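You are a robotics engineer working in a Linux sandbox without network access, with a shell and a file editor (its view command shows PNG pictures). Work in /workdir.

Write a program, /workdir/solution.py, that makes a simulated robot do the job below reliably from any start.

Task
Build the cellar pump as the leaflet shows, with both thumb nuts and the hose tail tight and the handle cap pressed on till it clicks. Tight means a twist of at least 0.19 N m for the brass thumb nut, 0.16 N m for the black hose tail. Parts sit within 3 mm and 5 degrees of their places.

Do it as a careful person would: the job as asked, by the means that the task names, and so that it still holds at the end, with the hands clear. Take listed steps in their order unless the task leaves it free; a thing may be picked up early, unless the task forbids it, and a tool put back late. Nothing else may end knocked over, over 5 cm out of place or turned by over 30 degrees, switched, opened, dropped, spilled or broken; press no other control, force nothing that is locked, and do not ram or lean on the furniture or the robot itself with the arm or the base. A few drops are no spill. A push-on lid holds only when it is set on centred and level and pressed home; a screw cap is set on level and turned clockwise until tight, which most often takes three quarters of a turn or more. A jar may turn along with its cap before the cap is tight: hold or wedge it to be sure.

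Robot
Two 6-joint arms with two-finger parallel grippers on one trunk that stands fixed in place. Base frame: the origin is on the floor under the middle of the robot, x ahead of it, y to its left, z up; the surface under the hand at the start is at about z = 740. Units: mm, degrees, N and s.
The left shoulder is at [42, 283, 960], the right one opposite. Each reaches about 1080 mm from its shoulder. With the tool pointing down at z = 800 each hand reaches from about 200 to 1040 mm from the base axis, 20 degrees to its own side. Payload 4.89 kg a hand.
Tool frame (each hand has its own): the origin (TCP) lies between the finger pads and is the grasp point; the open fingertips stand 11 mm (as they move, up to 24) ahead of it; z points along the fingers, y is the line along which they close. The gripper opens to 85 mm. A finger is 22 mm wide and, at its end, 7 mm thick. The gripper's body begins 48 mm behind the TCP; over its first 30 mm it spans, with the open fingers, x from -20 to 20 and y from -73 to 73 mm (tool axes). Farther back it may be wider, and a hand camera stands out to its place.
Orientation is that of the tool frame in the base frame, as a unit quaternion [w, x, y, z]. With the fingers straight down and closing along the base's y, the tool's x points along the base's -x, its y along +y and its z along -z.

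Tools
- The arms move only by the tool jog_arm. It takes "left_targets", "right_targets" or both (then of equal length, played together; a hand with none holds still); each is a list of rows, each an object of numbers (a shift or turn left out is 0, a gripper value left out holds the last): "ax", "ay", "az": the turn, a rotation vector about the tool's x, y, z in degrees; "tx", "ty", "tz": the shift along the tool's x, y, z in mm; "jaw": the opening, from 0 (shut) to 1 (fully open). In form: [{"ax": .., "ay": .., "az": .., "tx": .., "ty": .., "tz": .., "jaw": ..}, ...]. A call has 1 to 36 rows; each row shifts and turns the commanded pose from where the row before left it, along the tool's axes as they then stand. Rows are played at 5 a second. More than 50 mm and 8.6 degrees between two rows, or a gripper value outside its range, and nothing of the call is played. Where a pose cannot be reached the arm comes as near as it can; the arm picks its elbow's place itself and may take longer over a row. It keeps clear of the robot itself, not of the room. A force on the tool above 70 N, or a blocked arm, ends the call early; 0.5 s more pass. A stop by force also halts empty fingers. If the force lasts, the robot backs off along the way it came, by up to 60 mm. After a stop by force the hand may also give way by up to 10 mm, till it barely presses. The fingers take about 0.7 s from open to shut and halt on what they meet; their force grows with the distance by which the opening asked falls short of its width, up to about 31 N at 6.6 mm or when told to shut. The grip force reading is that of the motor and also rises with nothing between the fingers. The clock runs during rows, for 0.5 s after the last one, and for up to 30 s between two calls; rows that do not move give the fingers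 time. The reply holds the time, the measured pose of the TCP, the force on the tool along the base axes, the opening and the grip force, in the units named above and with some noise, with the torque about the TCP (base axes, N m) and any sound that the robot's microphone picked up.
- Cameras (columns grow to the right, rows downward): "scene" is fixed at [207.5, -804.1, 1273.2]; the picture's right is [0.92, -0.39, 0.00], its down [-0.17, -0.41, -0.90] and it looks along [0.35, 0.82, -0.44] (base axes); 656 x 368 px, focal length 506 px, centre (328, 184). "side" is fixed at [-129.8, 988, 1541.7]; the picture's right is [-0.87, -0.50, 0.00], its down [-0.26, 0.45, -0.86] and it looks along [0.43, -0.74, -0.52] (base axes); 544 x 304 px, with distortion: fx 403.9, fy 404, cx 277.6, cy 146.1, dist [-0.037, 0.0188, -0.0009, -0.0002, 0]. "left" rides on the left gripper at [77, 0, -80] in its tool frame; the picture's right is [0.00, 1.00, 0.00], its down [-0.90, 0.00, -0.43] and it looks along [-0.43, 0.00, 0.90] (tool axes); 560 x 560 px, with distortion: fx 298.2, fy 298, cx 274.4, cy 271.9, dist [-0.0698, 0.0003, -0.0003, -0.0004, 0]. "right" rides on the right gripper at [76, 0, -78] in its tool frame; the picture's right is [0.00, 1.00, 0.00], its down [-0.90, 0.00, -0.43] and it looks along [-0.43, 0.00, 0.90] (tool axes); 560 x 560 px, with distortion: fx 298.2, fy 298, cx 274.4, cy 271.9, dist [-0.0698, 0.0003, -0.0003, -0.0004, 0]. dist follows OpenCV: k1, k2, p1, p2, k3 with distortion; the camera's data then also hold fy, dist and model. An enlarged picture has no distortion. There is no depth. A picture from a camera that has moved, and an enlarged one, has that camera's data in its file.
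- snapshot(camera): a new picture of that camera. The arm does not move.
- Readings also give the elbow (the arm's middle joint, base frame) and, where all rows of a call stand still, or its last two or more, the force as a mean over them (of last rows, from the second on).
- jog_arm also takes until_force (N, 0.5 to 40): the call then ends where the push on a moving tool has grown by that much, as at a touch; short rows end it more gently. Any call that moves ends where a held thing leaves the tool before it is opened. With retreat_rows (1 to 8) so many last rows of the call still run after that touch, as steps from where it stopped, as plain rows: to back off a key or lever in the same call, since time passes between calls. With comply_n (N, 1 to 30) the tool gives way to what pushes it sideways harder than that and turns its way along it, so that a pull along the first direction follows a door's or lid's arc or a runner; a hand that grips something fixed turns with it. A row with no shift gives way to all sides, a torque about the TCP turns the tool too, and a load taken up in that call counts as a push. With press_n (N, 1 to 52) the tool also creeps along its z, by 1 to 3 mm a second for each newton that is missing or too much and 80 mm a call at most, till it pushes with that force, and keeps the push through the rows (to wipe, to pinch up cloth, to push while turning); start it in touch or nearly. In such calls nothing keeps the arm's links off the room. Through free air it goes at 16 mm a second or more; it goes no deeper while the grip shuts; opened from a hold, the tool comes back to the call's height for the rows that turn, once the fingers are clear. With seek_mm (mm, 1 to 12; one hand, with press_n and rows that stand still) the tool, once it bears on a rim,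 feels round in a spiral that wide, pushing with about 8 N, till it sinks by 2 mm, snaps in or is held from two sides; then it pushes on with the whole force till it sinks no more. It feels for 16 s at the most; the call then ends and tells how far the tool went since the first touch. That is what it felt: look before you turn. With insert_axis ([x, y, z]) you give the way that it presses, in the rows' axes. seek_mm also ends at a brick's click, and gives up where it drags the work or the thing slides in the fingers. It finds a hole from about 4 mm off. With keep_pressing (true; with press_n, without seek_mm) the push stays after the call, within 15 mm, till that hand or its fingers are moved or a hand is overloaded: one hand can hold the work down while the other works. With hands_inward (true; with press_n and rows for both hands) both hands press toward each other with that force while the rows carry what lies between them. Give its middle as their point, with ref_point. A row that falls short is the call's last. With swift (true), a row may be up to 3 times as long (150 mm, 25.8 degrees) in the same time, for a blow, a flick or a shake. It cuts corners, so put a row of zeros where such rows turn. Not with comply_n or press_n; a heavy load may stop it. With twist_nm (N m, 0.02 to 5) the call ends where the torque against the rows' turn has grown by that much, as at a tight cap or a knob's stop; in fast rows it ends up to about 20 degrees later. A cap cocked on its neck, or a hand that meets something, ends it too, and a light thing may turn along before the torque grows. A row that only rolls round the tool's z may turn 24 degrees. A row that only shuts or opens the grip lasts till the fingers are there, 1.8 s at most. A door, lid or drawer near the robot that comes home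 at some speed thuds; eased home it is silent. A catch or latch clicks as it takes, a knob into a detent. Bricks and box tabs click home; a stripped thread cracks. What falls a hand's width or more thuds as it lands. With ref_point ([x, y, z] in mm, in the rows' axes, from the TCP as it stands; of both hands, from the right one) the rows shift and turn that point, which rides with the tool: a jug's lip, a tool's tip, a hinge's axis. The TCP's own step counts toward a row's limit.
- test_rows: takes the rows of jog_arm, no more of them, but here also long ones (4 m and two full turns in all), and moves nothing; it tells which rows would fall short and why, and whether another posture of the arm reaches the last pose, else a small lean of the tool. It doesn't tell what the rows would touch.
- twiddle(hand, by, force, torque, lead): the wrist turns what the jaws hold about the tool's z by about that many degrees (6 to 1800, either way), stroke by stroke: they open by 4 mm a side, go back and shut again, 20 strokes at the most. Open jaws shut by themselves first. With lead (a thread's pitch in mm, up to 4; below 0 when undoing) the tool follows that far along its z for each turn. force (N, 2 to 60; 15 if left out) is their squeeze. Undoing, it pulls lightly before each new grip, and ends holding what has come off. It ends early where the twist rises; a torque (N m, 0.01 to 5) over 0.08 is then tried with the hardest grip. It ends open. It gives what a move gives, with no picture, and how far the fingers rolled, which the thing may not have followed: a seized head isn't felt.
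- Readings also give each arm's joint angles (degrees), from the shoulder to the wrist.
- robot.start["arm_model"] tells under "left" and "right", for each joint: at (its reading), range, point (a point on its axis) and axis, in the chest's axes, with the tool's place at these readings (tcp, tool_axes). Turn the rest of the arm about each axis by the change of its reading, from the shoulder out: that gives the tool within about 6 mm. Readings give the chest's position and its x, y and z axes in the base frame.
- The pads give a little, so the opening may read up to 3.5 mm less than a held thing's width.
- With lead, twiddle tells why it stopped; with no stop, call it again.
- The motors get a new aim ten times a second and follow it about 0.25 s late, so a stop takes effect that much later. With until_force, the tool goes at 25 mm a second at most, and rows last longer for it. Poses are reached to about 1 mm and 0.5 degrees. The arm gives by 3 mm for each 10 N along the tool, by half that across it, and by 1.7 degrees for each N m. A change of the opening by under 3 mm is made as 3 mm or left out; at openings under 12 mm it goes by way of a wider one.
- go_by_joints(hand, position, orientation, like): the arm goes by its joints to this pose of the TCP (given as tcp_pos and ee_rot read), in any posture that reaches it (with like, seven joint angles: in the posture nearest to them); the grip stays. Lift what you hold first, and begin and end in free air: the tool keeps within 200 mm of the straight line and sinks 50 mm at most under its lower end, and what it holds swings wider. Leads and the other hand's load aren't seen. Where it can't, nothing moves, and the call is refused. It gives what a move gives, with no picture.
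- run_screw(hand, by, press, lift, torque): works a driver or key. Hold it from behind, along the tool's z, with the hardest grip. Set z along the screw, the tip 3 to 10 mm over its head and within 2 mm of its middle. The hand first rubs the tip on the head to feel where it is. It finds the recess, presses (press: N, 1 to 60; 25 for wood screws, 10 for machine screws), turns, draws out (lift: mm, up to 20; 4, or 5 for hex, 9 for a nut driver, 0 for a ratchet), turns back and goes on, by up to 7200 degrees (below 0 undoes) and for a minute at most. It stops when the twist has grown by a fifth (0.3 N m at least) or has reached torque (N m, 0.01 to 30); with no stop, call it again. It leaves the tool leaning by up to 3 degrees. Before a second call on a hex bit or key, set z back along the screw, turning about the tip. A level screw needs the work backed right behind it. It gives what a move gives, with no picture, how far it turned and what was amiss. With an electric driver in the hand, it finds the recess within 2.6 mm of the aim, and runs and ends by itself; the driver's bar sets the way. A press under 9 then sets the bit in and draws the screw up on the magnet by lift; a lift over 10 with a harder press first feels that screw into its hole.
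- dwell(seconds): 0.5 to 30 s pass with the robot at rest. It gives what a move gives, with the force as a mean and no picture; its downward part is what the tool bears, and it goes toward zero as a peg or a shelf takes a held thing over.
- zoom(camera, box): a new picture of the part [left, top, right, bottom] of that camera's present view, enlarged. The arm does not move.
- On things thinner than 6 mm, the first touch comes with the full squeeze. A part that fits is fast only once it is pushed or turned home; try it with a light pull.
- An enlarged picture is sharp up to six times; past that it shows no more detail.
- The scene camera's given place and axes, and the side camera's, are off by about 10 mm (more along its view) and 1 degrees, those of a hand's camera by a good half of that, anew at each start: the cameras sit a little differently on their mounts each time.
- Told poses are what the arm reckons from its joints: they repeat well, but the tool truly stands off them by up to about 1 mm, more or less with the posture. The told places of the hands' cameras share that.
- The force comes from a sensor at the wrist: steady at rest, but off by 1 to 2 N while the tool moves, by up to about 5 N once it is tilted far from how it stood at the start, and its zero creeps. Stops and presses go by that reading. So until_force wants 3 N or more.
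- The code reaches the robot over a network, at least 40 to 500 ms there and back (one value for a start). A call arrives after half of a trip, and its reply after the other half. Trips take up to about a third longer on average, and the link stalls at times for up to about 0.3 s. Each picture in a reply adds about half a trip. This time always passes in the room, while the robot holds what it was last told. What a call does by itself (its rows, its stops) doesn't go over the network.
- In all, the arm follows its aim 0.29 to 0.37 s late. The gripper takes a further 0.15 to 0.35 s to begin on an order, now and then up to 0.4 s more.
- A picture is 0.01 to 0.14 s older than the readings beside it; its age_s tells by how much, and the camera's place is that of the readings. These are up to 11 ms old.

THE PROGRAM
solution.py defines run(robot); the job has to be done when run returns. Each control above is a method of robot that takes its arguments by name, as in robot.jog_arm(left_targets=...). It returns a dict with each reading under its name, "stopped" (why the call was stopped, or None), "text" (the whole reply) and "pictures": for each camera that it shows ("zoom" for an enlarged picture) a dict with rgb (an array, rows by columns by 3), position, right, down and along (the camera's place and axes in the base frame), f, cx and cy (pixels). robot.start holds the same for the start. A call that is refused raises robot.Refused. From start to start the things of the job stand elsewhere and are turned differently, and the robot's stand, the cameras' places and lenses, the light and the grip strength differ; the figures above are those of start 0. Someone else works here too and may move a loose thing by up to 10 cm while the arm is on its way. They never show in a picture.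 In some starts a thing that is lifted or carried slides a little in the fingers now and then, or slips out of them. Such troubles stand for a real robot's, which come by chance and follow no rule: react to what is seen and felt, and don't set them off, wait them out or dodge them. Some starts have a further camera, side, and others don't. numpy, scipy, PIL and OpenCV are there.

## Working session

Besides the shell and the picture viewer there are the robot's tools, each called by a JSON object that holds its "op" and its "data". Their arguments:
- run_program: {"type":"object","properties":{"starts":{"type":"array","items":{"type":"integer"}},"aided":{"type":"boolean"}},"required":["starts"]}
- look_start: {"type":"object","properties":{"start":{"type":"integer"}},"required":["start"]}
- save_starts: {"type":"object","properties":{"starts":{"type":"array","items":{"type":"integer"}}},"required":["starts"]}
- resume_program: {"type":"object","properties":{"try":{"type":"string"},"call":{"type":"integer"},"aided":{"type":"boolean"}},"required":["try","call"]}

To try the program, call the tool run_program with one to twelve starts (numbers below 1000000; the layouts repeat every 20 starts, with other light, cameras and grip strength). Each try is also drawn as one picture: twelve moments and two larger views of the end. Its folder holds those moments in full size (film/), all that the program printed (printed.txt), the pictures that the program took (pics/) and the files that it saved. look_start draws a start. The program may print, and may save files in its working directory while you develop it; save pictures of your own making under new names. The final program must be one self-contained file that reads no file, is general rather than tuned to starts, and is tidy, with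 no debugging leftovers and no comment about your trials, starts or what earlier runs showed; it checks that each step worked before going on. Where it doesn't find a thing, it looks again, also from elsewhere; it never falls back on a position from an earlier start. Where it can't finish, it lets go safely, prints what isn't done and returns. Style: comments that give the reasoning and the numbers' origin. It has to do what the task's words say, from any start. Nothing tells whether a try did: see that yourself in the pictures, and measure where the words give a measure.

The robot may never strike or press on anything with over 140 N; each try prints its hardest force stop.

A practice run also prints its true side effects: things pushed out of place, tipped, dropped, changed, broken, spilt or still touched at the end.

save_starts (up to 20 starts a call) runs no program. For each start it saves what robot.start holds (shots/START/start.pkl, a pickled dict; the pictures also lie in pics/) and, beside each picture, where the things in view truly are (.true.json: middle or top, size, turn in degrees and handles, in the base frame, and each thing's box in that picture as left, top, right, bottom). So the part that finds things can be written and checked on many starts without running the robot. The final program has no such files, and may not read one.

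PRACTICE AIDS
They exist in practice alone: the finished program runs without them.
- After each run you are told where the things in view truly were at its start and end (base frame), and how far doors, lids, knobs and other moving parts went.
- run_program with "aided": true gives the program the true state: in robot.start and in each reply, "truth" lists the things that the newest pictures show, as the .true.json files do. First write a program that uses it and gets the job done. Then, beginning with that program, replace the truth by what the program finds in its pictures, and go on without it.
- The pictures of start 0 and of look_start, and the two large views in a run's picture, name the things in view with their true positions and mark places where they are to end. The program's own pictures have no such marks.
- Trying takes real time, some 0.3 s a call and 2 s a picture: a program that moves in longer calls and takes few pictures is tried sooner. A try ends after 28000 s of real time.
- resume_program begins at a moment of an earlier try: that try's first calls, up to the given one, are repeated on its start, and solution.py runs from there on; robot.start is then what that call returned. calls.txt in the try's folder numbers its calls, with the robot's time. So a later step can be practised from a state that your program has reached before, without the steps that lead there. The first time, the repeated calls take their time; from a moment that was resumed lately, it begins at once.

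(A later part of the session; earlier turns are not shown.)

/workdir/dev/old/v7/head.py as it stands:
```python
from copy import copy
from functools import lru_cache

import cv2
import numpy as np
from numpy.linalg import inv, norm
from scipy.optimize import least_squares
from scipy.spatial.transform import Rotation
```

```bash
cd /workdir; wc dev/*.py
```

```text
    21     87   1276 dev/build.py
    66    265   3630 dev/devlib.py
   105    340   6926 dev/dims.py
    30    116   1954 dev/dims2.py
    83    349   4173 dev/harness.py
    18    145    850 dev/head.py
    67    309   3513 dev/lib0.py
   126    630   8757 dev/mock.py
    17     56    921 dev/mont.py
   222   1154   8817 dev/p1_geom.py
   144   1279   8032 dev/p2_parts.py
   266   1955  14841 dev/p3_vision.py
   237   1506  11762 dev/p4_hand.py
   334   2334  17920 dev/p5_bench.py
   176   1365  10585 dev/p6_find.py
   134    915   7137 dev/p7_screw.py
   479   3264  27012 dev/p8_job.py
     7     18    269 dev/sub.py
    29    123   1735 dev/t_detect.py
    29    136   1464 dev/t_find.py
    15     44    936 dev/t_grip.py
    18     46    700 dev/t_lost.py
    15     83    957 dev/t_nut.py
    31    171   1868 dev/t_refind.py
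     9     38    484 dev/view.py
    35    126   2077 dev/x_arm.py
  2713  16854 148596 total
```

```bash
cd /workdir; cat dev/head.py dev/p2_parts.py dev/p7_screw.py
```

```text
"""Builds the cellar pump in the leaflet's order: strainer, casing, shaft, impeller, seal, motor,
two thumb nuts, poppet, hose tail and handle cap.

Each part has a model of simple solids, whose edges are fitted to enlarged pictures from the hands'
cameras. The same fit finds a part on the bench, tells how it sits in the fingers and checks it on
its seat. The fits are good to half a millimetre once each camera has been calibrated on the pump's
foot. Parts are lowered by feel; one that lies is passed to the other hand, which stands it up.
A step that goes wrong is taken up again from a new look."""

from copy import copy
from functools import lru_cache
from itertools import islice, product

import cv2
import numpy as np
from numpy.linalg import inv, norm
from scipy.optimize import least_squares
from scipy.spatial.transform import Rotation
# ------------------------------------------------------------------ the kit
# Sizes were measured on enlarged pictures of the parts. A part's frame has its origin in the
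# middle of its underside and z up its axis. On the built pump x runs along the two studs and
# -y points along the foot's arrow, where the leaflet has the outlet and the motor's label.

STUD, OUTLET = 66.0, 68.0  # the studs' and the outlet's distance from the pump's axis
BOARD = 12.0  # the work board's thickness
ON_BUSH = 57.6  # the TCP's height over the foot's underside when the shut fingertips touch its bush
ARROW = np.array([0.0, -35.0, 9.7])  # the yellow arrow on the foot
TABLE = 740.0  # about the height of the bench top, as the task gives it


class Part:
    def __init__(self, name, solids, colour, area, period=None, share=0.8):
        """area: the square mm that it covers from above, and share: how much of it has its colour.
        period: the turn (degrees) after which it looks the same; None if it is round."""
        self.name, self.solids, self.colour, self.period = name, solids, colour, period
        self.area, self.share = area, share
        self.skin = skin(solids, 4.0)
        self.few = self.skin[::len(self.skin) // 60 + 1]
        self.height = float(self.skin[:, 2].max())
        self.middle = np.array([0.0, 0.0, self.height / 2])
        self.radius = float(norm(self.skin - self.middle, axis=1).max())

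    def flipped(self, T):
        return T @ about(self.middle, turn(y=180))

    def alike(self, T, like):
        """Of the poses in which it looks as at T, the nearest to another."""
        if self in REVERSIBLE and T[:3, 2] @ like[:3, 2] < 0:
            T = self.flipped(T)
        spin = heading((inv(T) @ swing(like[:3, 2], T[:3, 2]) @ like)[:3, 0])
        return T @ turn(z=spin - wrap(spin, self.period) if self.period else spin)

    def apart(self, a, b):
        """The mm and the degrees between two of its poses."""
        return norm(place(a, self.middle) - place(b, self.middle)), norm(rotvec(inv(b) @ self.alike(a, b)))


FOOT = Part('pump foot', [
    Prism([(82.7, -21.2), (82.7, 21.2), (30.5, 49.3), (-30.5, 49.3),
           (-82.7, 21.2), (-82.7, -21.2), (-30.5, -49.3), (30.5, -49.3)], 0, 9.1),
    Lathe([(24.3, 9.7), (24.3, 11.8), (22.4, 13.8)]),
    Lathe([(7, 13.8), (7, 33.8)], [(3.1, 13.8), (3.1, 32.3), (4.55, 33.8)]),
    *[tube(9, 0, 9.7, 29.4, x) for x in (-STUD, STUD)],
    *[Lathe([(3, 29.4), (3, 77), (2.2, 78)], at=shift(x)) for x in (-STUD, STUD)]], 'black', 12000, 180)
STRAINER = Part('strainer ring', [
    Lathe([(29, 0), (29, 19.8)], [(26.1, 0), (24.9, 1.2), (24.9, 18.6), (26.1, 19.8)])], 'steel', 700, share=0.5)
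CASING = Part('casing', [
    Lathe([(35.9, 0), (35.9, 24)], [(10.9, 0), (10.9, 2.9), (26.9, 2.9), (26.9, 22.6), (27.9, 24)]),
    Lathe([(15, 0), (15, 44)], [(6.55, 0), (6.55, 42), (8.6, 44)], shift(y=-OUTLET)),
    box(-11.8, 11.8, -58, -34, 1, 20, (1, 3)),
    *[tube(12, 3.55, 0, 23.8, x) for x in (-STUD, STUD)],
    *[box(35 * s, 58 * s, -8.9, 8.9, 0, 23.8, (0, 2)) for s in (-1, 1)]], 'yellow', 6000, 360)
SHAFT = Part('shaft', [Lathe([(2.2, 0), (3, 0.8), (3, 65.2), (2.2, 66)])], 'white', 100, share=0.4)
IMPELLER = Part('impeller', [
    Lathe([(23.4, 0), (23.4, 2.4), (9.9, 2.4), (9.9, 16), (9.9, 43)], [(3.35, 0), (3.35, 43)])],
    'red', 1700, share=0.45)
SEAL = Part('sealing ring', [
    Lathe([(25.2, 0), (26.5, 4.9), (29.5, 4.9), (29.5, 8)], [(21.9, 0), (21.9, 8)])], 'blue', 1200)
# The soft seal lifts only when squeezed to 47 mm or less; it then narrows, but grows no longer.
# The fingers end about 1 mm short of the opening that is asked.
SEAL_SQUEEZE = 40.0
SQUEEZED_SEAL = Part(SEAL.name, [Placed(SEAL.solids, np.diag([1, (SEAL_SQUEEZE + 1) / 59, 1, 1]))], 'blue', 850)
MOTOR = Part('motor', [
    Lathe([(33.9, 0), (33.9, 5.9), (27.9, 5.9), (27.9, 79), (27.1, 80), (24.9, 80), (24.9, 86.4), (23.3, 88)]),
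    *[tube(12, 3.7, 0, 5.9, x) for x in (-STUD, STUD)],
    *[box(33 * s, 58 * s, -8.8, 8.8, 0, 5.9, (0, 2)) for s in (-1, 1)]], 'black', 5000, 180, 0.6)
NUT = Part('thumb nut', [
    Lathe([(8, 0), (8, 5), (12.8, 5), (12.8, 16)], [(3.3, 0), (3.3, 16)])], 'brass', 480)
POPPET = Part('valve poppet', [
    Lathe([(4.75, 0), (5.95, 1.2), (5.95, 12), (10.5, 12), (10.5, 14.9), (9.9, 15.5),
           (5, 15.5), (5, 27.8), (3.8, 29)])], 'green', 340)
TAIL = Part('hose tail', [
    Lathe([(19.6, 0), (19.6, 21), (15, 21), (9.35, 31), (9.35, 34), (10.95, 34), (9.35, 42),
           (10.95, 42), (9.35, 50), (10.95, 50), (9.35, 59)],
          [(17, 0), (15.5, 2), (15.5, 18), (6.9, 26), (6.9, 59)], dull=(25, 55))], 'black', 1500)
CAP = Part('handle cap', [
    Lathe([(29, 0), (29, 11), (24, 16)]), rod((-12.8, 0, 38.2), (12.8, 0, 38.2), 4),
    *[rod((19 * s, 0, 16), (19 * s, 0, 32.3), 4) for s in (-1, 1)],
    *[rod((19 * s, 0, 32.3), (12.8 * s, 0, 38.2), 4) for s in (-1, 1)]], 'yellow', 2600, 180)

REVERSIBLE = (STRAINER, SHAFT)  # the same either way up

# Where a part that lies is taken across its axis: the height of the fingers' middle on it, its width
# there, and how far their tips pass its axis. The first leave its upper end free for the other hand.
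CROSS_GRIPS = {TAIL: [(10, 38.5, 10), (19, 38.5, 10)],
               POPPET: [(-2, 11.8, 6), (-4.5, 11.8, 6), (6, 21, 6), (13.4, 21, 6)],
               SHAFT: [(16, 6, 2.5), (33, 6, 2.5)], IMPELLER: [(1, 46.8, 10)], STRAINER: [(-4, 58, 10), (10, 58, 10)],
               NUT: [(-7, 16, 7), (10, 25.6, 7)], MOTOR: [(26, 55.8, 10)], CAP: [(0, 58, 10)]}

# What is glued to the work board, in the frame of the foot that stands in its nest: the board,
# the nest's four strips, the shaft's block, the low block beside it and the seal's two rails.
SHAFT_HOME = shift(150, -65)
SHAFT_BLOCK = box(134, 166, -81, -49, 0, 26)
FIXTURES = [box(-350, 350, -120, 200, -BOARD, 0),
            *[box(-20, 20, 50 * s, 59 * s, 0, 7) for s in (-1, 1)],
            *[box(82 * s, 91 * s, -20, 20, 0, 7) for s in (-1, 1)],
            SHAFT_BLOCK, box(197, 227, -80, -50, 0, 10),
            *[box(-150 + 13 * s, -150 + 22 * s, 99, 167, 0, 9) for s in (-1, 1)]]


def ground(points, blocks):
    """The height of the bench, or of the highest of these blocks, under each point."""
    return np.max([np.where(block.distance(points * [1, 1, 0] + UP * block.high) < 0.01, block.high, -BOARD)
                   for block in blocks], axis=0)


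# The bench top, and the room that is left to the leaflet's stand and the wall behind the board.
BENCH = [box(-1200, 1200, -600, 700, -100, -BOARD),
         Prism([(212, -BOARD), (700, -BOARD), (700, 270), (418, 270)], -270, 270,
               turn(z=90) @ turn(x=90)),
         box(-1200, 1200, 420, 700, -BOARD, 400)]
LEAFLET = box(-270, 270, 200, 700, -BOARD, 400)  # its drawings are easily taken for parts


def tip_depth(gap):
    """How far the fingertips stand ahead of the TCP: they swing on links 57 mm long."""
    return float(np.sqrt(57.15 ** 2 - (gap / 2 - 5.2) ** 2) - 32.5)


@lru_cache(maxsize=None)
def fingers(gap):
    """The palm and the fingers in the tool frame, at an opening of so many whole mm."""
    tip, half = tip_depth(gap), gap / 2
    knuckle = (61 + 14 * (gap / 85) ** 0.7, -65 - 0.3 * gap)
    links = [(half + 1, tip - 38), (5, -80), (knuckle[0], knuckle[1] - 7), (knuckle[0], knuckle[1] + 6),
             (half + 32, tip - 45), (half + 13, tip - 38)]
    solids = [box(-19, 19, -24, 24, -105, -49)]
    for s in (-1, 1):
        solids += [box(-11, 11, s * half, s * (half + 7), tip - 38, tip),
                   box(-8, 8, s * (half + 7), s * (half + 13), tip - 38, tip - 6),
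                   Prism(links, -17, 17, turn(z=90 * s) @ turn(x=90))]
    return solids


# The gripper's base, the camera with its bracket, and the box on the side opposite.
WRIST = [tube(38, 0, -160, -103), box(62, 99, -15, 15, -120, -84), box(38, 62, -6, 6, -130, -104),
         box(-54, -29, -22, 22, -123, -85)]


@lru_cache(maxsize=None)
def gripper_skin(gap):
    return skin(fingers(gap) + WRIST, 5.0)
# ------------------------------------------------------------------ screwing by hand


class Screwing:
    """A hand that turns a piece on its thread, stroke by stroke, as the motor beside it leaves
    the fingers only 40 degrees either way from broadside.

    A nut draws the motor down on the soft seal, so its twist rises slowly, and in slow strokes the
    fingers creep round it too soon. It is tightened in brisk ones, in which they slip at about
    0.011 N m for each newton of the grip. The wider tail binds within 15 degrees and would get
    0.8 N m that way: it is tightened gently."""

    STROKE = 77.0  # three swift rows

    def __init__(self, hand, piece, broadside):
        self.hand, self.piece, self.gentle = hand, piece, piece.part is TAIL
        self.tip, self.width = piece.wrench
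        self.lead = piece.pitch * self.STROKE / 360  # the mm that a stroke takes it down
        self.first = broadside + self.STROKE / 2  # the tool's yaw where a stroke begins
        self.base = piece.rest[:3, 3].copy()  # the middle of its underside, as this arm reckons
        self.felt = False  # whether the fingers have felt where its axis is
        self.left = None  # the mm of thread that are left
        self.zero = None  # the twist sensor's reading with the fingers open

    def pose(self, share, higher=0.0):
        """The tool's pose at this share of a stroke; it sinks with the thread."""
        height = self.tip + tip_depth(self.width) + higher - share * self.lead
        return tool_at(*self.base + UP * height, yaw=self.first - share * self.STROKE)

    def above(self):
        return self.pose(0.5, self.piece.part.height - self.tip + 25)

    def in_reach(self):
        return all(self.hand.reach(T) is not None for T in (self.pose(0), self.pose(1), self.above()))

    def place(self, base, left):
        """Takes in what a picture shows. Once the fingers have felt the axis, they know it better."""
        self.base, self.left = np.r_[self.base[:2] if self.felt else base[:2], base[2]], left

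    def strokes_left(self):
        """How many brisk strokes the thread has room for. The pictures may be out by 1.5 mm."""
        return int((self.left - 1.5 * self.gentle) / self.lead)

    def sink(self, share):
        sunk = np.clip(self.left + 0.5, 0, share * self.lead)
        self.base[2] -= sunk
        self.left -= sunk

    def twist(self):
        return self.hand.torque[2] - self.zero

    def come_down(self):
        stopped = self.hand.feel(6, (self.pose(0.5, 20), 8), (self.pose(0.5), 4))
        if stopped and self.hand.tool[2, 3] > self.pose(0.5, 2)[2, 3]:
            raise Trouble(f'the fingers met something on their way to the {self.piece.name}')
        # One reading is good to about 0.015 N m.
        self.zero = np.mean([self.hand.torque[2]] + [self.hand.jog([STILL])[f'{self.hand.side}_ft_torque'][2]
                                                     for _ in range(3)])

    def new_grip(self, start):
        """The rows that open the fingers, swing them back and shut them. A row that does nothing
        but open or shut lasts till they are there, so they never drag the piece back."""
        share = wrap(self.first - posture(start)[5]) / self.STROKE
        back = [self.pose(each) for each in np.linspace(share, 0, 4 if share < 1.002 else 5)[1:]]
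        return [opening(self.width + 6), *self.hand.rows_through(back, start), opening(0)]

    def play(self, rows):
        """Plays rows that end with the piece held, and shifts the axis toward where the fingers
        feel no push from the side."""
        reply = self.hand.jog(rows + [STILL], swift=True)
        if reply['stopped']:
            raise Trouble(f"the {self.piece.name} could not be turned: {reply['stopped']}")
        if not self.hand.holds(self.width):
            raise Trouble(f'the {self.piece.name} is not between the fingers')
        across = self.hand.tool[:3, 1]
        self.base += across * (self.hand.force @ across) * GIVE[1] * 0.6
        self.felt = True

    def spin(self, strokes):
        """Brisk strokes, three to a call. Tells whether the piece resists at the end of them."""
        for first in range(0, strokes, 3):
            rows, at = [], self.hand.aim
            for _ in range(min(3, strokes - first)):
                turning = [self.pose(share) for share in (1 / 3, 2 / 3, 1)]
                rows += self.new_grip(at) + self.hand.rows_through(turning, self.pose(0))
                self.sink(1)
                at = turning[-1]
            self.play(rows)
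            log('  spun', self.hand.tool[:3, 3], self.hand.force, self.twist(), self.hand.gap)
            if self.twist() > self.piece.twist:
                break
        return self.twist() > 0.06

    def stroke(self, twist):
        """One slow stroke from a new grip; tells whether it was stopped by a twist of so many N m."""
        hand = self.hand
        self.play(self.new_grip(hand.aim) + [STILL])
        rows = hand.rows_through([self.pose(share) for share in np.arange(1, 13) / 12])
        stopped = hand.jog(rows + [STILL], twist_nm=float(max(0.08, twist - self.twist())))['stopped']
        self.sink(wrap(self.first - posture(hand.tool)[5]) / self.STROKE)
        log('  stroke', twist, 'done', wrap(self.first - posture(hand.tool)[5]), 'now', self.twist(), hand.force, hand.gap, bool(stopped))
        return bool(stopped) and 'torque' in stopped

    def probe(self, enough):
        """The most twist that the piece is felt to stand, as a mean of two readings, up to about `enough`
        N m. From a new grip the hand turns on by a few degrees at a time, over one of the twelve
        corners, on which the fingers hold best. It does not pause, as they creep under load."""
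        self.play(self.new_grip(self.hand.aim) + [STILL])
        turned = most = 0
        while turned < 45 and most <= enough:
            before = self.twist()
            turned += 2 if before > 0.12 else 4
            self.hand.jog(self.hand.rows_through([self.pose(turned / self.STROKE)]))
            most = max(most, (before + self.twist()) / 2)
            log('  probe', turned, self.twist(), self.hand.force)
        return most

    def tighten(self):
        """Turns on till the twist is more than that asked by four times the sensor's noise, or just
        clear of it where weak fingers have long given no more. Tells whether it got so far."""
        tight, bound = self.piece.twist, 0
        for count in range(14):
            # Slipping fingers may end a brisk stroke between two corners, where they feel nothing.
            binds = self.stroke(tight) if self.gentle else (self.spin(3) or count > 2)
            if binds:
                enough = tight + (0.06 if bound < 2 else 0.025)
                most = self.twist() if self.twist() > tight + 0.06 else self.probe(enough)
                bound += most > 0.12
                if most > enough or bound == 6:
                    return most > enough
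        raise Trouble(f'the {self.piece.name} turns without binding')

    def let_go(self):
        self.hand.jaws(self.width + 8, self.pose(0.5), self.above())
```

```bash
cd /workdir; cat dev/p8_job.py
```

```text
# ------------------------------------------------------------------ picking up


class Picker(Finder):
    """Gets a piece into a hand, held along its axis."""

    def grips_along(self, piece, leans=(0,)):
        """The ways to take a piece from above: (merit, tool pose in its frame, its width there).
        The seal stays only in fingers that reach well below its flange."""
        heights = (0, 1.2) if piece.part is SEAL else (0, 1.5, 3, 4.5)
        return [(-1.5 * higher, tool_at(0, 0, piece.tip + higher, yaw=spin) @ turn(y=lean)
                 @ shift(z=-tip_depth(piece.width)), piece.width)
                for spin, lean, higher in product(piece.spins, leans, heights)]

    def grips_across(self, piece):
        """The ways to take one that lies, by its lower end. The camera should be at that end, out of
        the other hand's way. One that is upside down is taken aslant, from any side."""
        down = place(inv(piece.pose), piece.pose[:3, 3] - UP)
        ways = (((-40, -47), range(0, 360, 30), (0, -4, -8)) if down[2] > 0.7
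                else ((0, -12, 12, -24, 24), (0, -15, 15), (0,)))
        grips = []
        for rank, (height, width, deepest) in enumerate(CROSS_GRIPS.get(piece.part, ())):
            for lean, roll, offset, share, yaw in product(*ways, (1, 0.7, 0.4, 0.2), (0, 180)):
                grip = (shift(z=height + offset) @ turn(z=heading(down) + roll) @ turn(y=90 + lean) @ turn(z=yaw)
                        @ shift(z=share * deepest - tip_depth(width)))
                # The fingertips should pass its axis by 4 mm, where it is deepest between them.
                past = min(4, share * deepest + max(lean, 0) / 10)
                if distance(fingers(round(width + 1)), place(inv(grip), piece.part.skin)).min() > -0.2:
                    merit = 2 * (past + share) - abs(lean) / 8 + 3 * (yaw > 0) - 4 * rank + offset / 4
                    grips.append((merit, grip, width))
        return grips

    def grips_beside(self, piece, held, gap):
        """The ways to take a piece along its axis while a hand has it at this grip: (merit, grip).
        With its pads across the giver's, the taker sets right what those left open."""
        giver = [Placed(fingers(round(gap)) + WRIST, held)]
        rooms = [(distance(giver, place(grip, gripper_skin(piece.opened(width)))).min(), merit, grip)
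                 for merit, grip, width in self.grips_along(piece)]
        return [(merit + 2 * min(room, 7) + 3 * abs(grip[:3, 0] @ held[:3, 1]), grip)
                for room, merit, grip in rooms if room > 1]

    def mounting_pose(self, hand, piece, grasp):
        """The tool's pose that puts the piece on its seat, turned as suits the hand best, and its merit."""
        seat = self.foot @ piece.seat
        if norm(piece.seat[:2, 3]):
            spins = [self.broadside(piece) - posture(seat @ inv(grasp))[5]]
        else:
            spins = np.arange(0, 360, piece.part.period or 15)
        points = gripper_skin(round(min(85, piece.size + 8)))
        pump = [Placed(self.pump(), self.foot)]
        mouth = place(shift(z=piece.entry + HOVER) @ seat, piece.part.few * [1, 1, 0])
        best = -np.inf, None
        for spin in spins:
            goal = seat @ turn(z=spin) @ inv(grasp)
            merit = min(self.room(place(shift(z=3) @ goal, points), [piece]), 12) - abs(posture(goal)[5]) / 60
            if merit > best[0] and hand.reach(goal) is not None:
                merit -= 6 * hidden(pump, mouth, hand.eye(shift(z=piece.entry + HOVER) @ goal)).mean()
                best = best_of([best, (merit, goal)])
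        return best

    def broadside(self, piece):
        """The tool's yaw that has both fingers beside the motor and the camera on the outside."""
        return heading(self.foot[:3, :3] @ -piece.seat[:3, 3])

    def roomy(self, piece, grips):
        """Those of the grips for which there is room, for either hand, the best first."""
        threaded = piece.twist and self.seated(piece, piece.pose, piece.play)
        choices = []
        for merit, grip, width in grips:
            goal = piece.pose @ grip
            lean = angle(goal[:3, 2], -UP)
            if lean > 55 or threaded and abs(wrap(posture(goal)[5] - self.broadside(piece))) > 10:
                continue
            # The open fingers end higher up than those that have shut on it.
            room = self.room(place(goal, gripper_skin(round(width))), [piece], 6) + 1
            for back in (0, 25, 50) if room > 0.4 else ():
                room = self.room(place(goal @ shift(z=-back), gripper_skin(piece.opened(width))), [piece], room)
            for hand in self.hands:
                side = hand.sign * (goal[1, 3] - self.foot[1, 3])
                if room > 0.4 and side > -170:
                    choices.append((merit + 2 * room - abs(posture(goal)[5]) / 60 - lean / 10 + 3 * np.tanh(side / 100),
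                                    hand, grip, width))
        return best_first(choices)

    def usable(self, piece, hand, grip):
        """Whether a hand can reach a grip, and see the piece on its way there."""
        points, others = place(piece.pose, piece.part.few), self.others(piece)
        return all(hand.reach(T) is not None and hidden(others, points, hand.eye(T)).mean() < 0.35
                   for T in (piece.pose @ grip, self.approach(piece, hand, grip)))

    def choose_grip(self, piece):
        """The best hand, grip and width to take a piece with; None if there are none."""
        if angle(piece.pose[:3, 2], UP) < 50:
            for leans in ((0,), (-12, 12)):  # a leaning tool reaches 50 mm farther
                for merit, hand, grip, width in self.roomy(piece, self.grips_along(piece, leans)):
                    if self.usable(piece, hand, grip) and (
                            not piece.part.period or self.mounting_pose(hand, piece, inv(grip))[0] > 1):
                        log('  grip', hand.side, posture(piece.pose @ grip), 'merit', merit)
                        return hand, grip, width
            return None
        # One that lies should leave the other hand room; if it does not, it is still taken to a freer place.
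        usable = (choice for choice in self.roomy(piece, self.grips_across(piece)) if self.usable(piece, *choice[1:3]))
        choices = [(merit + best_of([(-20,), *self.grips_beside(piece, grip, width)])[0], hand, grip, width)
                   for merit, hand, grip, width in islice(usable, 20)]
        log('  grip across', [(round(c[0], 1), c[1].side, posture(piece.pose @ c[2]), c[3]) for c in best_first(choices)[:1]], 'of', len(choices))
        return best_of(choices)[1:] if choices else None

    def approach(self, piece, hand, grip):
        """The pose from which the fingers feel their way to a grip: 15 mm short of the piece, and
        above the ceiling if the arm reaches that high."""
        goal = piece.pose @ grip
        short = max(35, 15 + tip_depth(0) - place(inv(grip), piece.part.skin)[:, 2].min())
        lowest = place(goal, gripper_skin(50))[:, 2].min()
        high = goal @ shift(z=-max(short, (lowest - self.ceiling()) / goal[2, 2]))
        return high if hand.reach(high) is not None else goal @ shift(z=-short)

    def close_on(self, hand, piece, at, grip, width, view):
        """From behind the grip: comes round the piece that was seen at this pose, looks again and shuts."""
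        goal = at @ grip
        back = (inv(goal) @ hand.tool)[2, 3]
        if hand.feel(6, (goal @ shift(z=back + 10), 5), (goal, 5)) and norm((inv(goal) @ hand.tool)[:3, 3]) > 3:
            raise Trouble(f'the fingers met something on their way to the {piece.name}')
        near = hand.look(place(at, piece.part.skin))
        support, seen = self.measure(piece, at, [near], 3.0, FREE)
        if support < FAINT or piece.part.apart(seen, at)[0] > 7:
            raise Trouble(f'the {piece.name} has moved')
        _, at = self.measure(piece, seen, [view, near], 1.5, FREE)
        if angle(at[:3, 2], UP) < 3:  # then it stands flat
            at = about(place(at, piece.part.middle), swing(at[:3, 2], UP)) @ at
        hand.settle(at @ grip, 1.0)
        if piece.part is SHAFT and angle(grip[:3, 2], -UP) > 45:
            hand.feel(4, (shift(z=-4) @ hand.aim, 0.8))  # only fingertips on the ground get under its middle
        hand.jaws(SEAL_SQUEEZE if piece.part is SEAL else 0)
        log('  closed', hand.gap, hand.squeeze, hand.force, hand.tool[:3, 3])
        if not hand.holds(width):
            raise Trouble(f'the fingers missed the {piece.name}')
        # The pads draw it into the middle between them.
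        grasp = inv(hand.tool) @ at
        pinch = place(grasp @ grip, UP * (tip_depth(width) - 5))
        grasp = shift(y=-pinch[1]) @ about(pinch, swing(grasp[:3, 2], grasp[:3, 2] * [1, 0, 1])) @ grasp
        if piece.part is SEAL:  # it narrows along the way they shut
            grasp = grasp @ turn(z=heading(inv(grasp)[:3, 1]) - 90)
        piece.hand, piece.grasp, piece.span = hand, grasp, hand.gap
        piece.rest, piece.fitted, piece.carried = None, False, True

    def bed(self, hand, piece, yaw, gather):
        """Both fingertips press the seal level in the casing's mouth, twice, crosswise. With
        `gather` they first close round its flange, which brings it to the middle."""
        for each in (yaw, yaw + 90):
            top = tool_at(*place(self.foot @ piece.seat, UP * (SEAL.height + tip_depth(44))), yaw=each)
            self.travel(hand, shift(z=35) @ top, 80 if gather else 44)
            if gather and each == yaw:
                hand.feel(6, (shift(z=tip_depth(55) - tip_depth(44) - 2.3) @ top, 4))
                hand.jaws(55)
                hand.jaws(75, shift(z=35) @ top)
            hand.jaws(44)
            hand.feel(8, (shift(z=15) @ top, 5), (shift(z=-2) @ top, 1.5))
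            log('  bed', each, gather, hand.tool[2, 3] - top[2, 3], hand.force)
            hand.go(shift(z=35) @ top, speed=0.5)
        hand.jaws(70)

    def settled(self, piece, hands):
        """Whether a piece that no hand holds is on its seat. The soft seal may hang askew over it."""
        for yaw, gather in ((-90, False), (-45, False), (-90, True), (-45, False)) if piece.part is SEAL else ():
            if self.check(piece, hands, LIKELY):
                return True
            hands = hands[:1]
            self.bed(hands[0], piece, yaw, gather)
        return self.check(piece, hands, LIKELY)

    def look_from(self, point, count):
        """Brings the nearer hand's camera over a point, each time from another side. Gives that hand."""
        hand = self.hands[int(point[1] > self.foot[1, 3])]
        leans = [(0, 0), (0, -25), (-25 * hand.sign, 0), (25 * hand.sign, 0), (0, -25)]
        goals = [hand.camera_over(point, 260, *lean) for lean in leans[count:] + leans]
        self.travel(hand, next((goal for goal in goals if hand.reach(goal) is not None), goals[0]), 85)
        return hand

    def pick(self, piece):
        """Finds a piece, goes over it, finds it again from there, and shuts the fingers on it.
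        One that turns out to be on its seat already is left there."""
        if piece.rest is None:
            self.look_round(piece)
        piece.misses.append(place(piece.rest, piece.part.middle))  # unless the fingers get there
        for count in range(5):
            # What showed poorly from afar, or leaves no room for a grip, may have been mistaken.
            choice = self.choose_grip(piece) if count or piece.mark > SURE else None
            middle = place(piece.rest, piece.part.middle)
            if choice:
                hand, grip, width = choice
                self.travel(hand, self.approach(piece, hand, grip), piece.opened(width))
            else:
                hand = self.look_from(middle, count)
            spots = [middle] if choice else [middle + (x, y, 0) for x, y in product((-35, 0, 35), repeat=2)]
            sketch = Sketch(hand.look(piece.points(), 25 if choice else 60), hand)
            mark, T = self.find(piece, [sketch], spots, piece.last_seen is not None, [piece.rest])
            if mark < LIKELY:
                raise Trouble(f'the {piece.name} is not where it was')
            off, turned = piece.part.apart(T, piece.rest)
            piece.rest = piece.part.alike(T, piece.rest)
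            if norm((T - self.foot @ piece.seat)[:2, 3]) < 14 and (piece.part is not CAP or self.clicked()):
                if self.settled(piece, [hand]):
                    return None
            if choice and off < 6 and turned < 8:
                piece.misses.pop()
                return self.close_on(hand, piece, piece.rest, grip, width, sketch.view)
        raise Trouble(f'no grip on the {piece.name} was found')

    def hand_over(self, piece):
        """Passes a piece that is held across to the other hand, which takes it along its axis.
        The two tools meet in a V, high over the free front of the bench."""
        giver, taker = piece.hand, self.other(piece.hand)
        half = angle(-UP, piece.grasp[:3, 2]) / 2
        meeting = shift(self.foot[0, 3] - 120, self.foot[1, 3], self.foot[2, 3] + 200)
        meeting[:3, :3] = Rotation.align_vectors([place(turn(x=way * giver.sign * half), UP) for way in (-1, 1)],
                                                 [-UP, piece.grasp[:3, 2]])[0].as_matrix()
        self.travel(giver, meeting)
        self.measure_held(piece, [giver.look(piece.points())])
        choices = [(merit - abs(posture(piece.pose @ grip)[5]) / 60, grip)
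                   for merit, grip in self.grips_beside(piece, inv(piece.grasp), giver.gap)
                   if taker.reach(piece.pose @ grip) is not None]
        if not choices:
            raise Trouble(f'the {piece.name} cannot be handed over')
        _, grip = best_of(choices)
        log('  hand over', posture(giver.tool), posture(piece.pose @ grip), max(c[0] for c in choices))
        ready = piece.pose @ grip @ shift(z=piece.tip - piece.part.height - 20)
        self.move(taker, ready @ shift(z=-70), piece.opened(piece.width))
        taker.go(ready, speed=0.5)
        view = taker.look(piece.points())
        support, at = self.measure(piece, piece.pose, [view], 3.0, FREE)
        if support < FAINT:
            raise Trouble(f'the other hand does not see the {piece.name}')
        self.close_on(taker, piece, at, grip, piece.width, view)
        giver.jaws(giver.gap + 20)
        taker.go(taker.aim @ shift(z=-60), speed=0.5)
        giver.go(giver.aim @ shift(z=-80), speed=0.5)

    def along(self, piece):
        """Whether a piece is held along its axis, and not across."""
        return angle(piece.grasp[:3, 2], -UP) < 45

    def put_down(self, piece):
        """Sets what a hand holds on the nearest free part of the board, to take it anew."""
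        hand = piece.hand
        upright = swing(piece.pose[:3, 2], UP) if self.along(piece) else swing(hand.tool[:3, 2], -UP)
        tool = upright @ shift(*-hand.tool[:3, 3]) @ hand.tool
        points = np.vstack([gripper_skin(piece.opened(hand.gap)), place(piece.grasp, piece.shape.skin)])
        spots = [place(self.foot, (-hand.sign * x, y, 0)) for x in range(120, 281, 40) for y in range(-60, 141, 40)]
        goals = [shift(*spot + UP * (12 - place(tool, points)[:, 2].min())) @ tool for spot in spots]
        goal = max(goals, key=lambda T: self.room(place(T, points[::3]) * [1, 1, 0] + UP * (self.foot[2, 3] + 25)))
        self.travel(hand, shift(z=self.ceiling() - self.foot[2, 3] - 12) @ goal)
        hand.feel(5, (goal, 5), (shift(z=-25) @ goal, 2))
        piece.release()
        hand.jaws(piece.opened(hand.gap), shift(z=100) @ hand.aim)


# ------------------------------------------------------------------ the job

# A piece comes to a halt this many mm over where it enters, as it may have slid down in the fingers.
HOVER = 14
ATTEMPTS = 8


class Job(Picker):
    """Builds the pump, step by step."""

    def align(self, piece, hands):
        """Brings the piece just over where it enters; gives the tool's pose when it is home."""
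        hand = piece.hand
        for _ in range(4):
            views, offset = self.survey(hands, piece)
            self.measure_held(piece, views, offset)
            held, seat = offset @ piece.pose, self.foot @ piece.seat
            if angle(piece.grasp[:3, 2], -UP) > 20:
                raise Trouble(f'the {piece.name} has swung in the fingers')
            if piece.guide:  # that has some play of its own
                mouth = piece.seat[:3, 3] - piece.guide.seat[:3, 3]
                mouth[2] = min(mouth[2] + piece.entry, piece.guide.part.height)
                seat[:2, 3] = place(piece.guide.rest, mouth)[:2]
            goal = piece.part.alike(seat, held)
            home = inv(offset) @ goal @ inv(piece.grasp)
            off, turned = norm((goal - held)[:2, 3]), piece.part.apart(goal, held)[1]
            log('  off', (goal - held)[:3, 3], turned, 'grasp', piece.grasp[:3, 3], piece.grasp[:3, 2])
            if off < 3 and turned < 3:
                hand.settle(shift(z=piece.entry + 5) @ home, 0.45)
                return home
            hand.go(shift(z=piece.entry + HOVER) @ home, speed=0.3)
        raise Trouble(f'the {piece.name} does not hold still in the fingers')

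    def lower(self, piece, home, seek):
        """Lowers the piece till it bears; tells whether that was at the height where it should."""
        hand, low, high = piece.hand, piece.bears - 4, max(piece.bears + 2, piece.play)
        if piece.part is SEAL:
            # A knock on the fingertips makes it spring out of them. So they stop 2 mm over the
            # casing's rim, which its flange is to lie on, and it drops the rest of the way.
            over = piece.bears + 2 - (piece.grasp[2, 3] - tip_depth(hand.gap))
            touched = hand.feel(4, (shift(z=over + 6) @ home, 4), (shift(z=over) @ home, 1.5))
            log('  lowered', touched, over, hand.tool[:3, 3] - home[:3, 3], hand.force, hand.gap)
            if not touched and hand.gap > piece.size - 4:
                # It has sprung back round, and has spread the fingers: they can now go down to the rim.
                hand.feel(4, (shift(z=-6) @ hand.aim, 1.0))
                log('  to the rim', hand.tool[:3, 3] - home[:3, 3], hand.force, hand.gap)
                hand.jaws(piece.size + 4)
            return not touched or hand.tool[2, 3] - home[2, 3] < over + 2
        touched = hand.feel(6, (shift(z=low) @ home, 2))
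        for force in (9, 12):
            left = hand.tool[2, 3] - home[2, 3]
            log('  lowered', touched, hand.tool[:3, 3] - home[:3, 3], hand.force, hand.torque)
            if not touched or left < high:
                break
            if left < piece.entry - 2:
                # It has entered and sticks: the hand yields to the push from the side and tries harder.
                yielded = shift(*hand.force[:2] * GIVE[:2]) @ hand.aim
                touched = hand.feel(force, (shift(z=home[2, 3] + low - yielded[2, 3]) @ yielded, 2))
            elif seek:
                hand.jog([STILL] * 5, press_n=9, seek_mm=4)
                touched, seek = hand.feel(force, (shift(z=home[2, 3] + low - hand.aim[2, 3]) @ hand.aim, 2)), False
        return touched and -2 < hand.tool[2, 3] - home[2, 3] < high

    def insert(self, piece, careful):
        """Puts a piece on the pump as far as it slides. The other hand's camera helps with the thin
        shaft, whose lean the hand's own cannot tell, and wherever a try has failed."""
        hand = piece.hand
        _, home = self.mounting_pose(hand, piece, piece.grasp)
        if home is None:
            raise Trouble(f'the {piece.name} is held so that it cannot be put on')
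        self.travel(hand, shift(z=piece.entry + HOVER) @ home)
        hands = [hand]
        for attempt in range(3):
            if len(hands) < 2 and (careful or attempt or piece.part is SHAFT):
                hands = self.watch(hand, place(piece.pose, piece.shape.few * [1, 1, 0.3]))
            home = self.align(piece, hands)
            if self.lower(piece, home, seek=attempt > 0):
                return hands
            # The height was wrong, or the piece has slid in the fingers or out of them: the picture tells.
            views, offset = self.survey(hands, piece)
            if self.sits(piece, views, SURE) is not None:
                return hands
            self.measure_held(piece, views, offset)
            held = offset @ piece.pose
            if self.seated(piece, held, piece.bears):
                return hands
            hand.go(shift(z=(self.foot @ piece.seat - held)[2, 3] + piece.entry + HOVER) @ hand.aim, speed=0.2)
        raise Trouble(f'the {piece.name} does not go on')

    def press(self, piece):
        """Presses the cap on, harder each time, till it clicks. The fingertips bear on its dome."""
        for force in (15, 28, 40, 52, None):
            if self.clicked():
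                return
            if force:
                piece.hand.jog([STILL] * 6, press_n=force)
                log('  pressed', force, piece.hand.tool[:3, 3], piece.hand.force)
        raise Trouble(f'the {piece.name} does not click')

    def put_on(self, piece, careful):
        """Puts a piece that is in a hand on the pump, lets go of it and checks it."""
        hands = [piece.hand]
        if not self.seated(piece, piece.pose, max(piece.bears, piece.play)):
            if not self.along(piece):
                self.hand_over(piece)
            for hand in self.hands:
                hand.clicked = False
            hands = self.insert(piece, careful)
        if piece.part is CAP:
            self.press(piece)
        hand = piece.hand
        piece.release()
        hand.jaws(piece.size + 10, shift(z=piece.part.height - piece.tip + 25) @ hand.aim)
        if not self.settled(piece, hands):
            raise Trouble(f'the {piece.name} is not on its seat')

    def follow_thread(self, screwing):
        """Looks where a piece is on its thread, and tells the screwing hand."""
        piece = screwing.piece
        views, offset = self.survey([screwing.hand], piece)
        T = self.sits(piece, views, LIKELY)
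        if T is None:
            piece.lose()
            raise Trouble(f'the {piece.name} is not on its thread')
        piece.rest = T
        screwing.place((inv(offset) @ T)[:3, 3], (T - self.foot @ piece.seat)[2, 3])

    def screw_on(self, piece, tight):
        """Screws a piece down till the pictures show its thread nearly ended, and tightens it if asked.
        Tells whether it was felt to be tight."""
        nearest = sorted(self.hands, key=lambda hand: norm((hand.tool - piece.rest)[:3, 3]))
        able = [each for each in (Screwing(hand, piece, self.broadside(piece)) for hand in nearest) if each.in_reach()]
        if not able:
            raise Trouble(f'no hand can turn the {piece.name}')
        screwing, vain = able[0], 0
        self.travel(screwing.hand, screwing.above(), screwing.width + 10)
        self.follow_thread(screwing)
        screwing.come_down()
        while screwing.strokes_left() > 0:
            strokes, before = min(12, screwing.strokes_left()), screwing.left
            resists = screwing.spin(strokes)
            self.follow_thread(screwing)
            log('  run down', strokes, 'sunk', before - screwing.left, 'left', screwing.left)
            stands = before - screwing.left < 0.3 * strokes * screwing.lead
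            if (resists or stands) and screwing.left < 2:  # it bears already
                break
            vain += stands
            if vain == 3:
                raise Trouble(f'the thread does not take the {piece.name}')
        felt_tight = tight and screwing.tighten()
        screwing.let_go()
        self.follow_thread(screwing)
        if tight and not self.seated(piece, piece.rest):
            raise Trouble(f'the {piece.name} has jammed above its seat')
        return felt_tight

    def fit_piece(self, piece, careful):
        """Takes a piece and puts it on, unless it is there already, and screws it on if it has a thread."""
        if not piece.fitted and not piece.hand:
            self.pick(piece)
        if piece.hand:
            self.put_on(piece, careful)
        # The motor rocks on the soft seal, so no nut is tightened till both are down.
        last = all(other.fitted for other in self.pieces if other.part is piece.part)
        piece.done = self.screw_on(piece, last) if piece.twist else True

    def recover(self, piece, anew):
        """After a trouble: draws the empty hands back, and gives up a piece that has left the
        fingers or is guided by the pump. One that is held across, or with `anew` any, is set down."""
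        if piece.pose is not None and not piece.fitted and (
                not piece.hand or not piece.hand.holds(piece.span)
                or self.seated(piece, piece.pose, max(piece.entry - 5, piece.bears))):
            piece.lose()
        for hand in self.hands:
            if hand is not piece.hand and hand.tool[2, 3] < self.foot[2, 3] + 260:
                hand.jaws(max(hand.gap, piece.wrench[1]) + 8)
                hand.go(hand.eased(hand.aim @ shift(z=-70)), speed=0.4)
        if piece.hand and (anew or not self.along(piece)):
            self.put_down(piece)

    def succeeds(self, subject, action, *arguments):
        """Tries an action, and says what went wrong."""
        try:
            action(*arguments)
            return True
        except (Trouble, self.robot.Refused) as trouble:
            print(f'With the {subject}: {trouble}.')
            return False

    def step(self, piece):
        """One step of the leaflet, taken up again after each trouble."""
        for attempt in range(ATTEMPTS):
            if self.succeeds(piece.name, self.fit_piece, piece, attempt > 0 and piece.hand is not None):
                return
            self.succeeds(piece.name, self.recover, piece, attempt % 2 == 1)
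        raise Trouble(f'the {piece.name} failed {ATTEMPTS} times')

    def build(self):
        self.find_foot()
        for hand in self.hands:
            self.calibrate(hand)
        for piece in self.steps:
            self.step(piece)
            checkpoint(self, self.steps.index(piece))

    def leave(self):
        """Sets down what a hand may still hold, and takes both hands away from the pump."""
        for hand in self.hands if self.foot is not None else ():
            if self.held(hand):
                self.succeeds(f'{hand.side} hand', self.put_down, self.held(hand))
            self.succeeds(f'{hand.side} hand', self.park, hand)


def run(robot):
    job = Job(robot)
    try:
        job.build()
    except (Trouble, robot.Refused) as trouble:
        print(f'Stopped, as {trouble}.')
    job.leave()
    left = [f'{piece.name} (on, but not felt to be tight)' if piece.fitted else piece.name
            for piece in job.pieces if not piece.done]
    print('Not done: ' + ', '.join(left) + '.' if left else 'The pump is built.')
```

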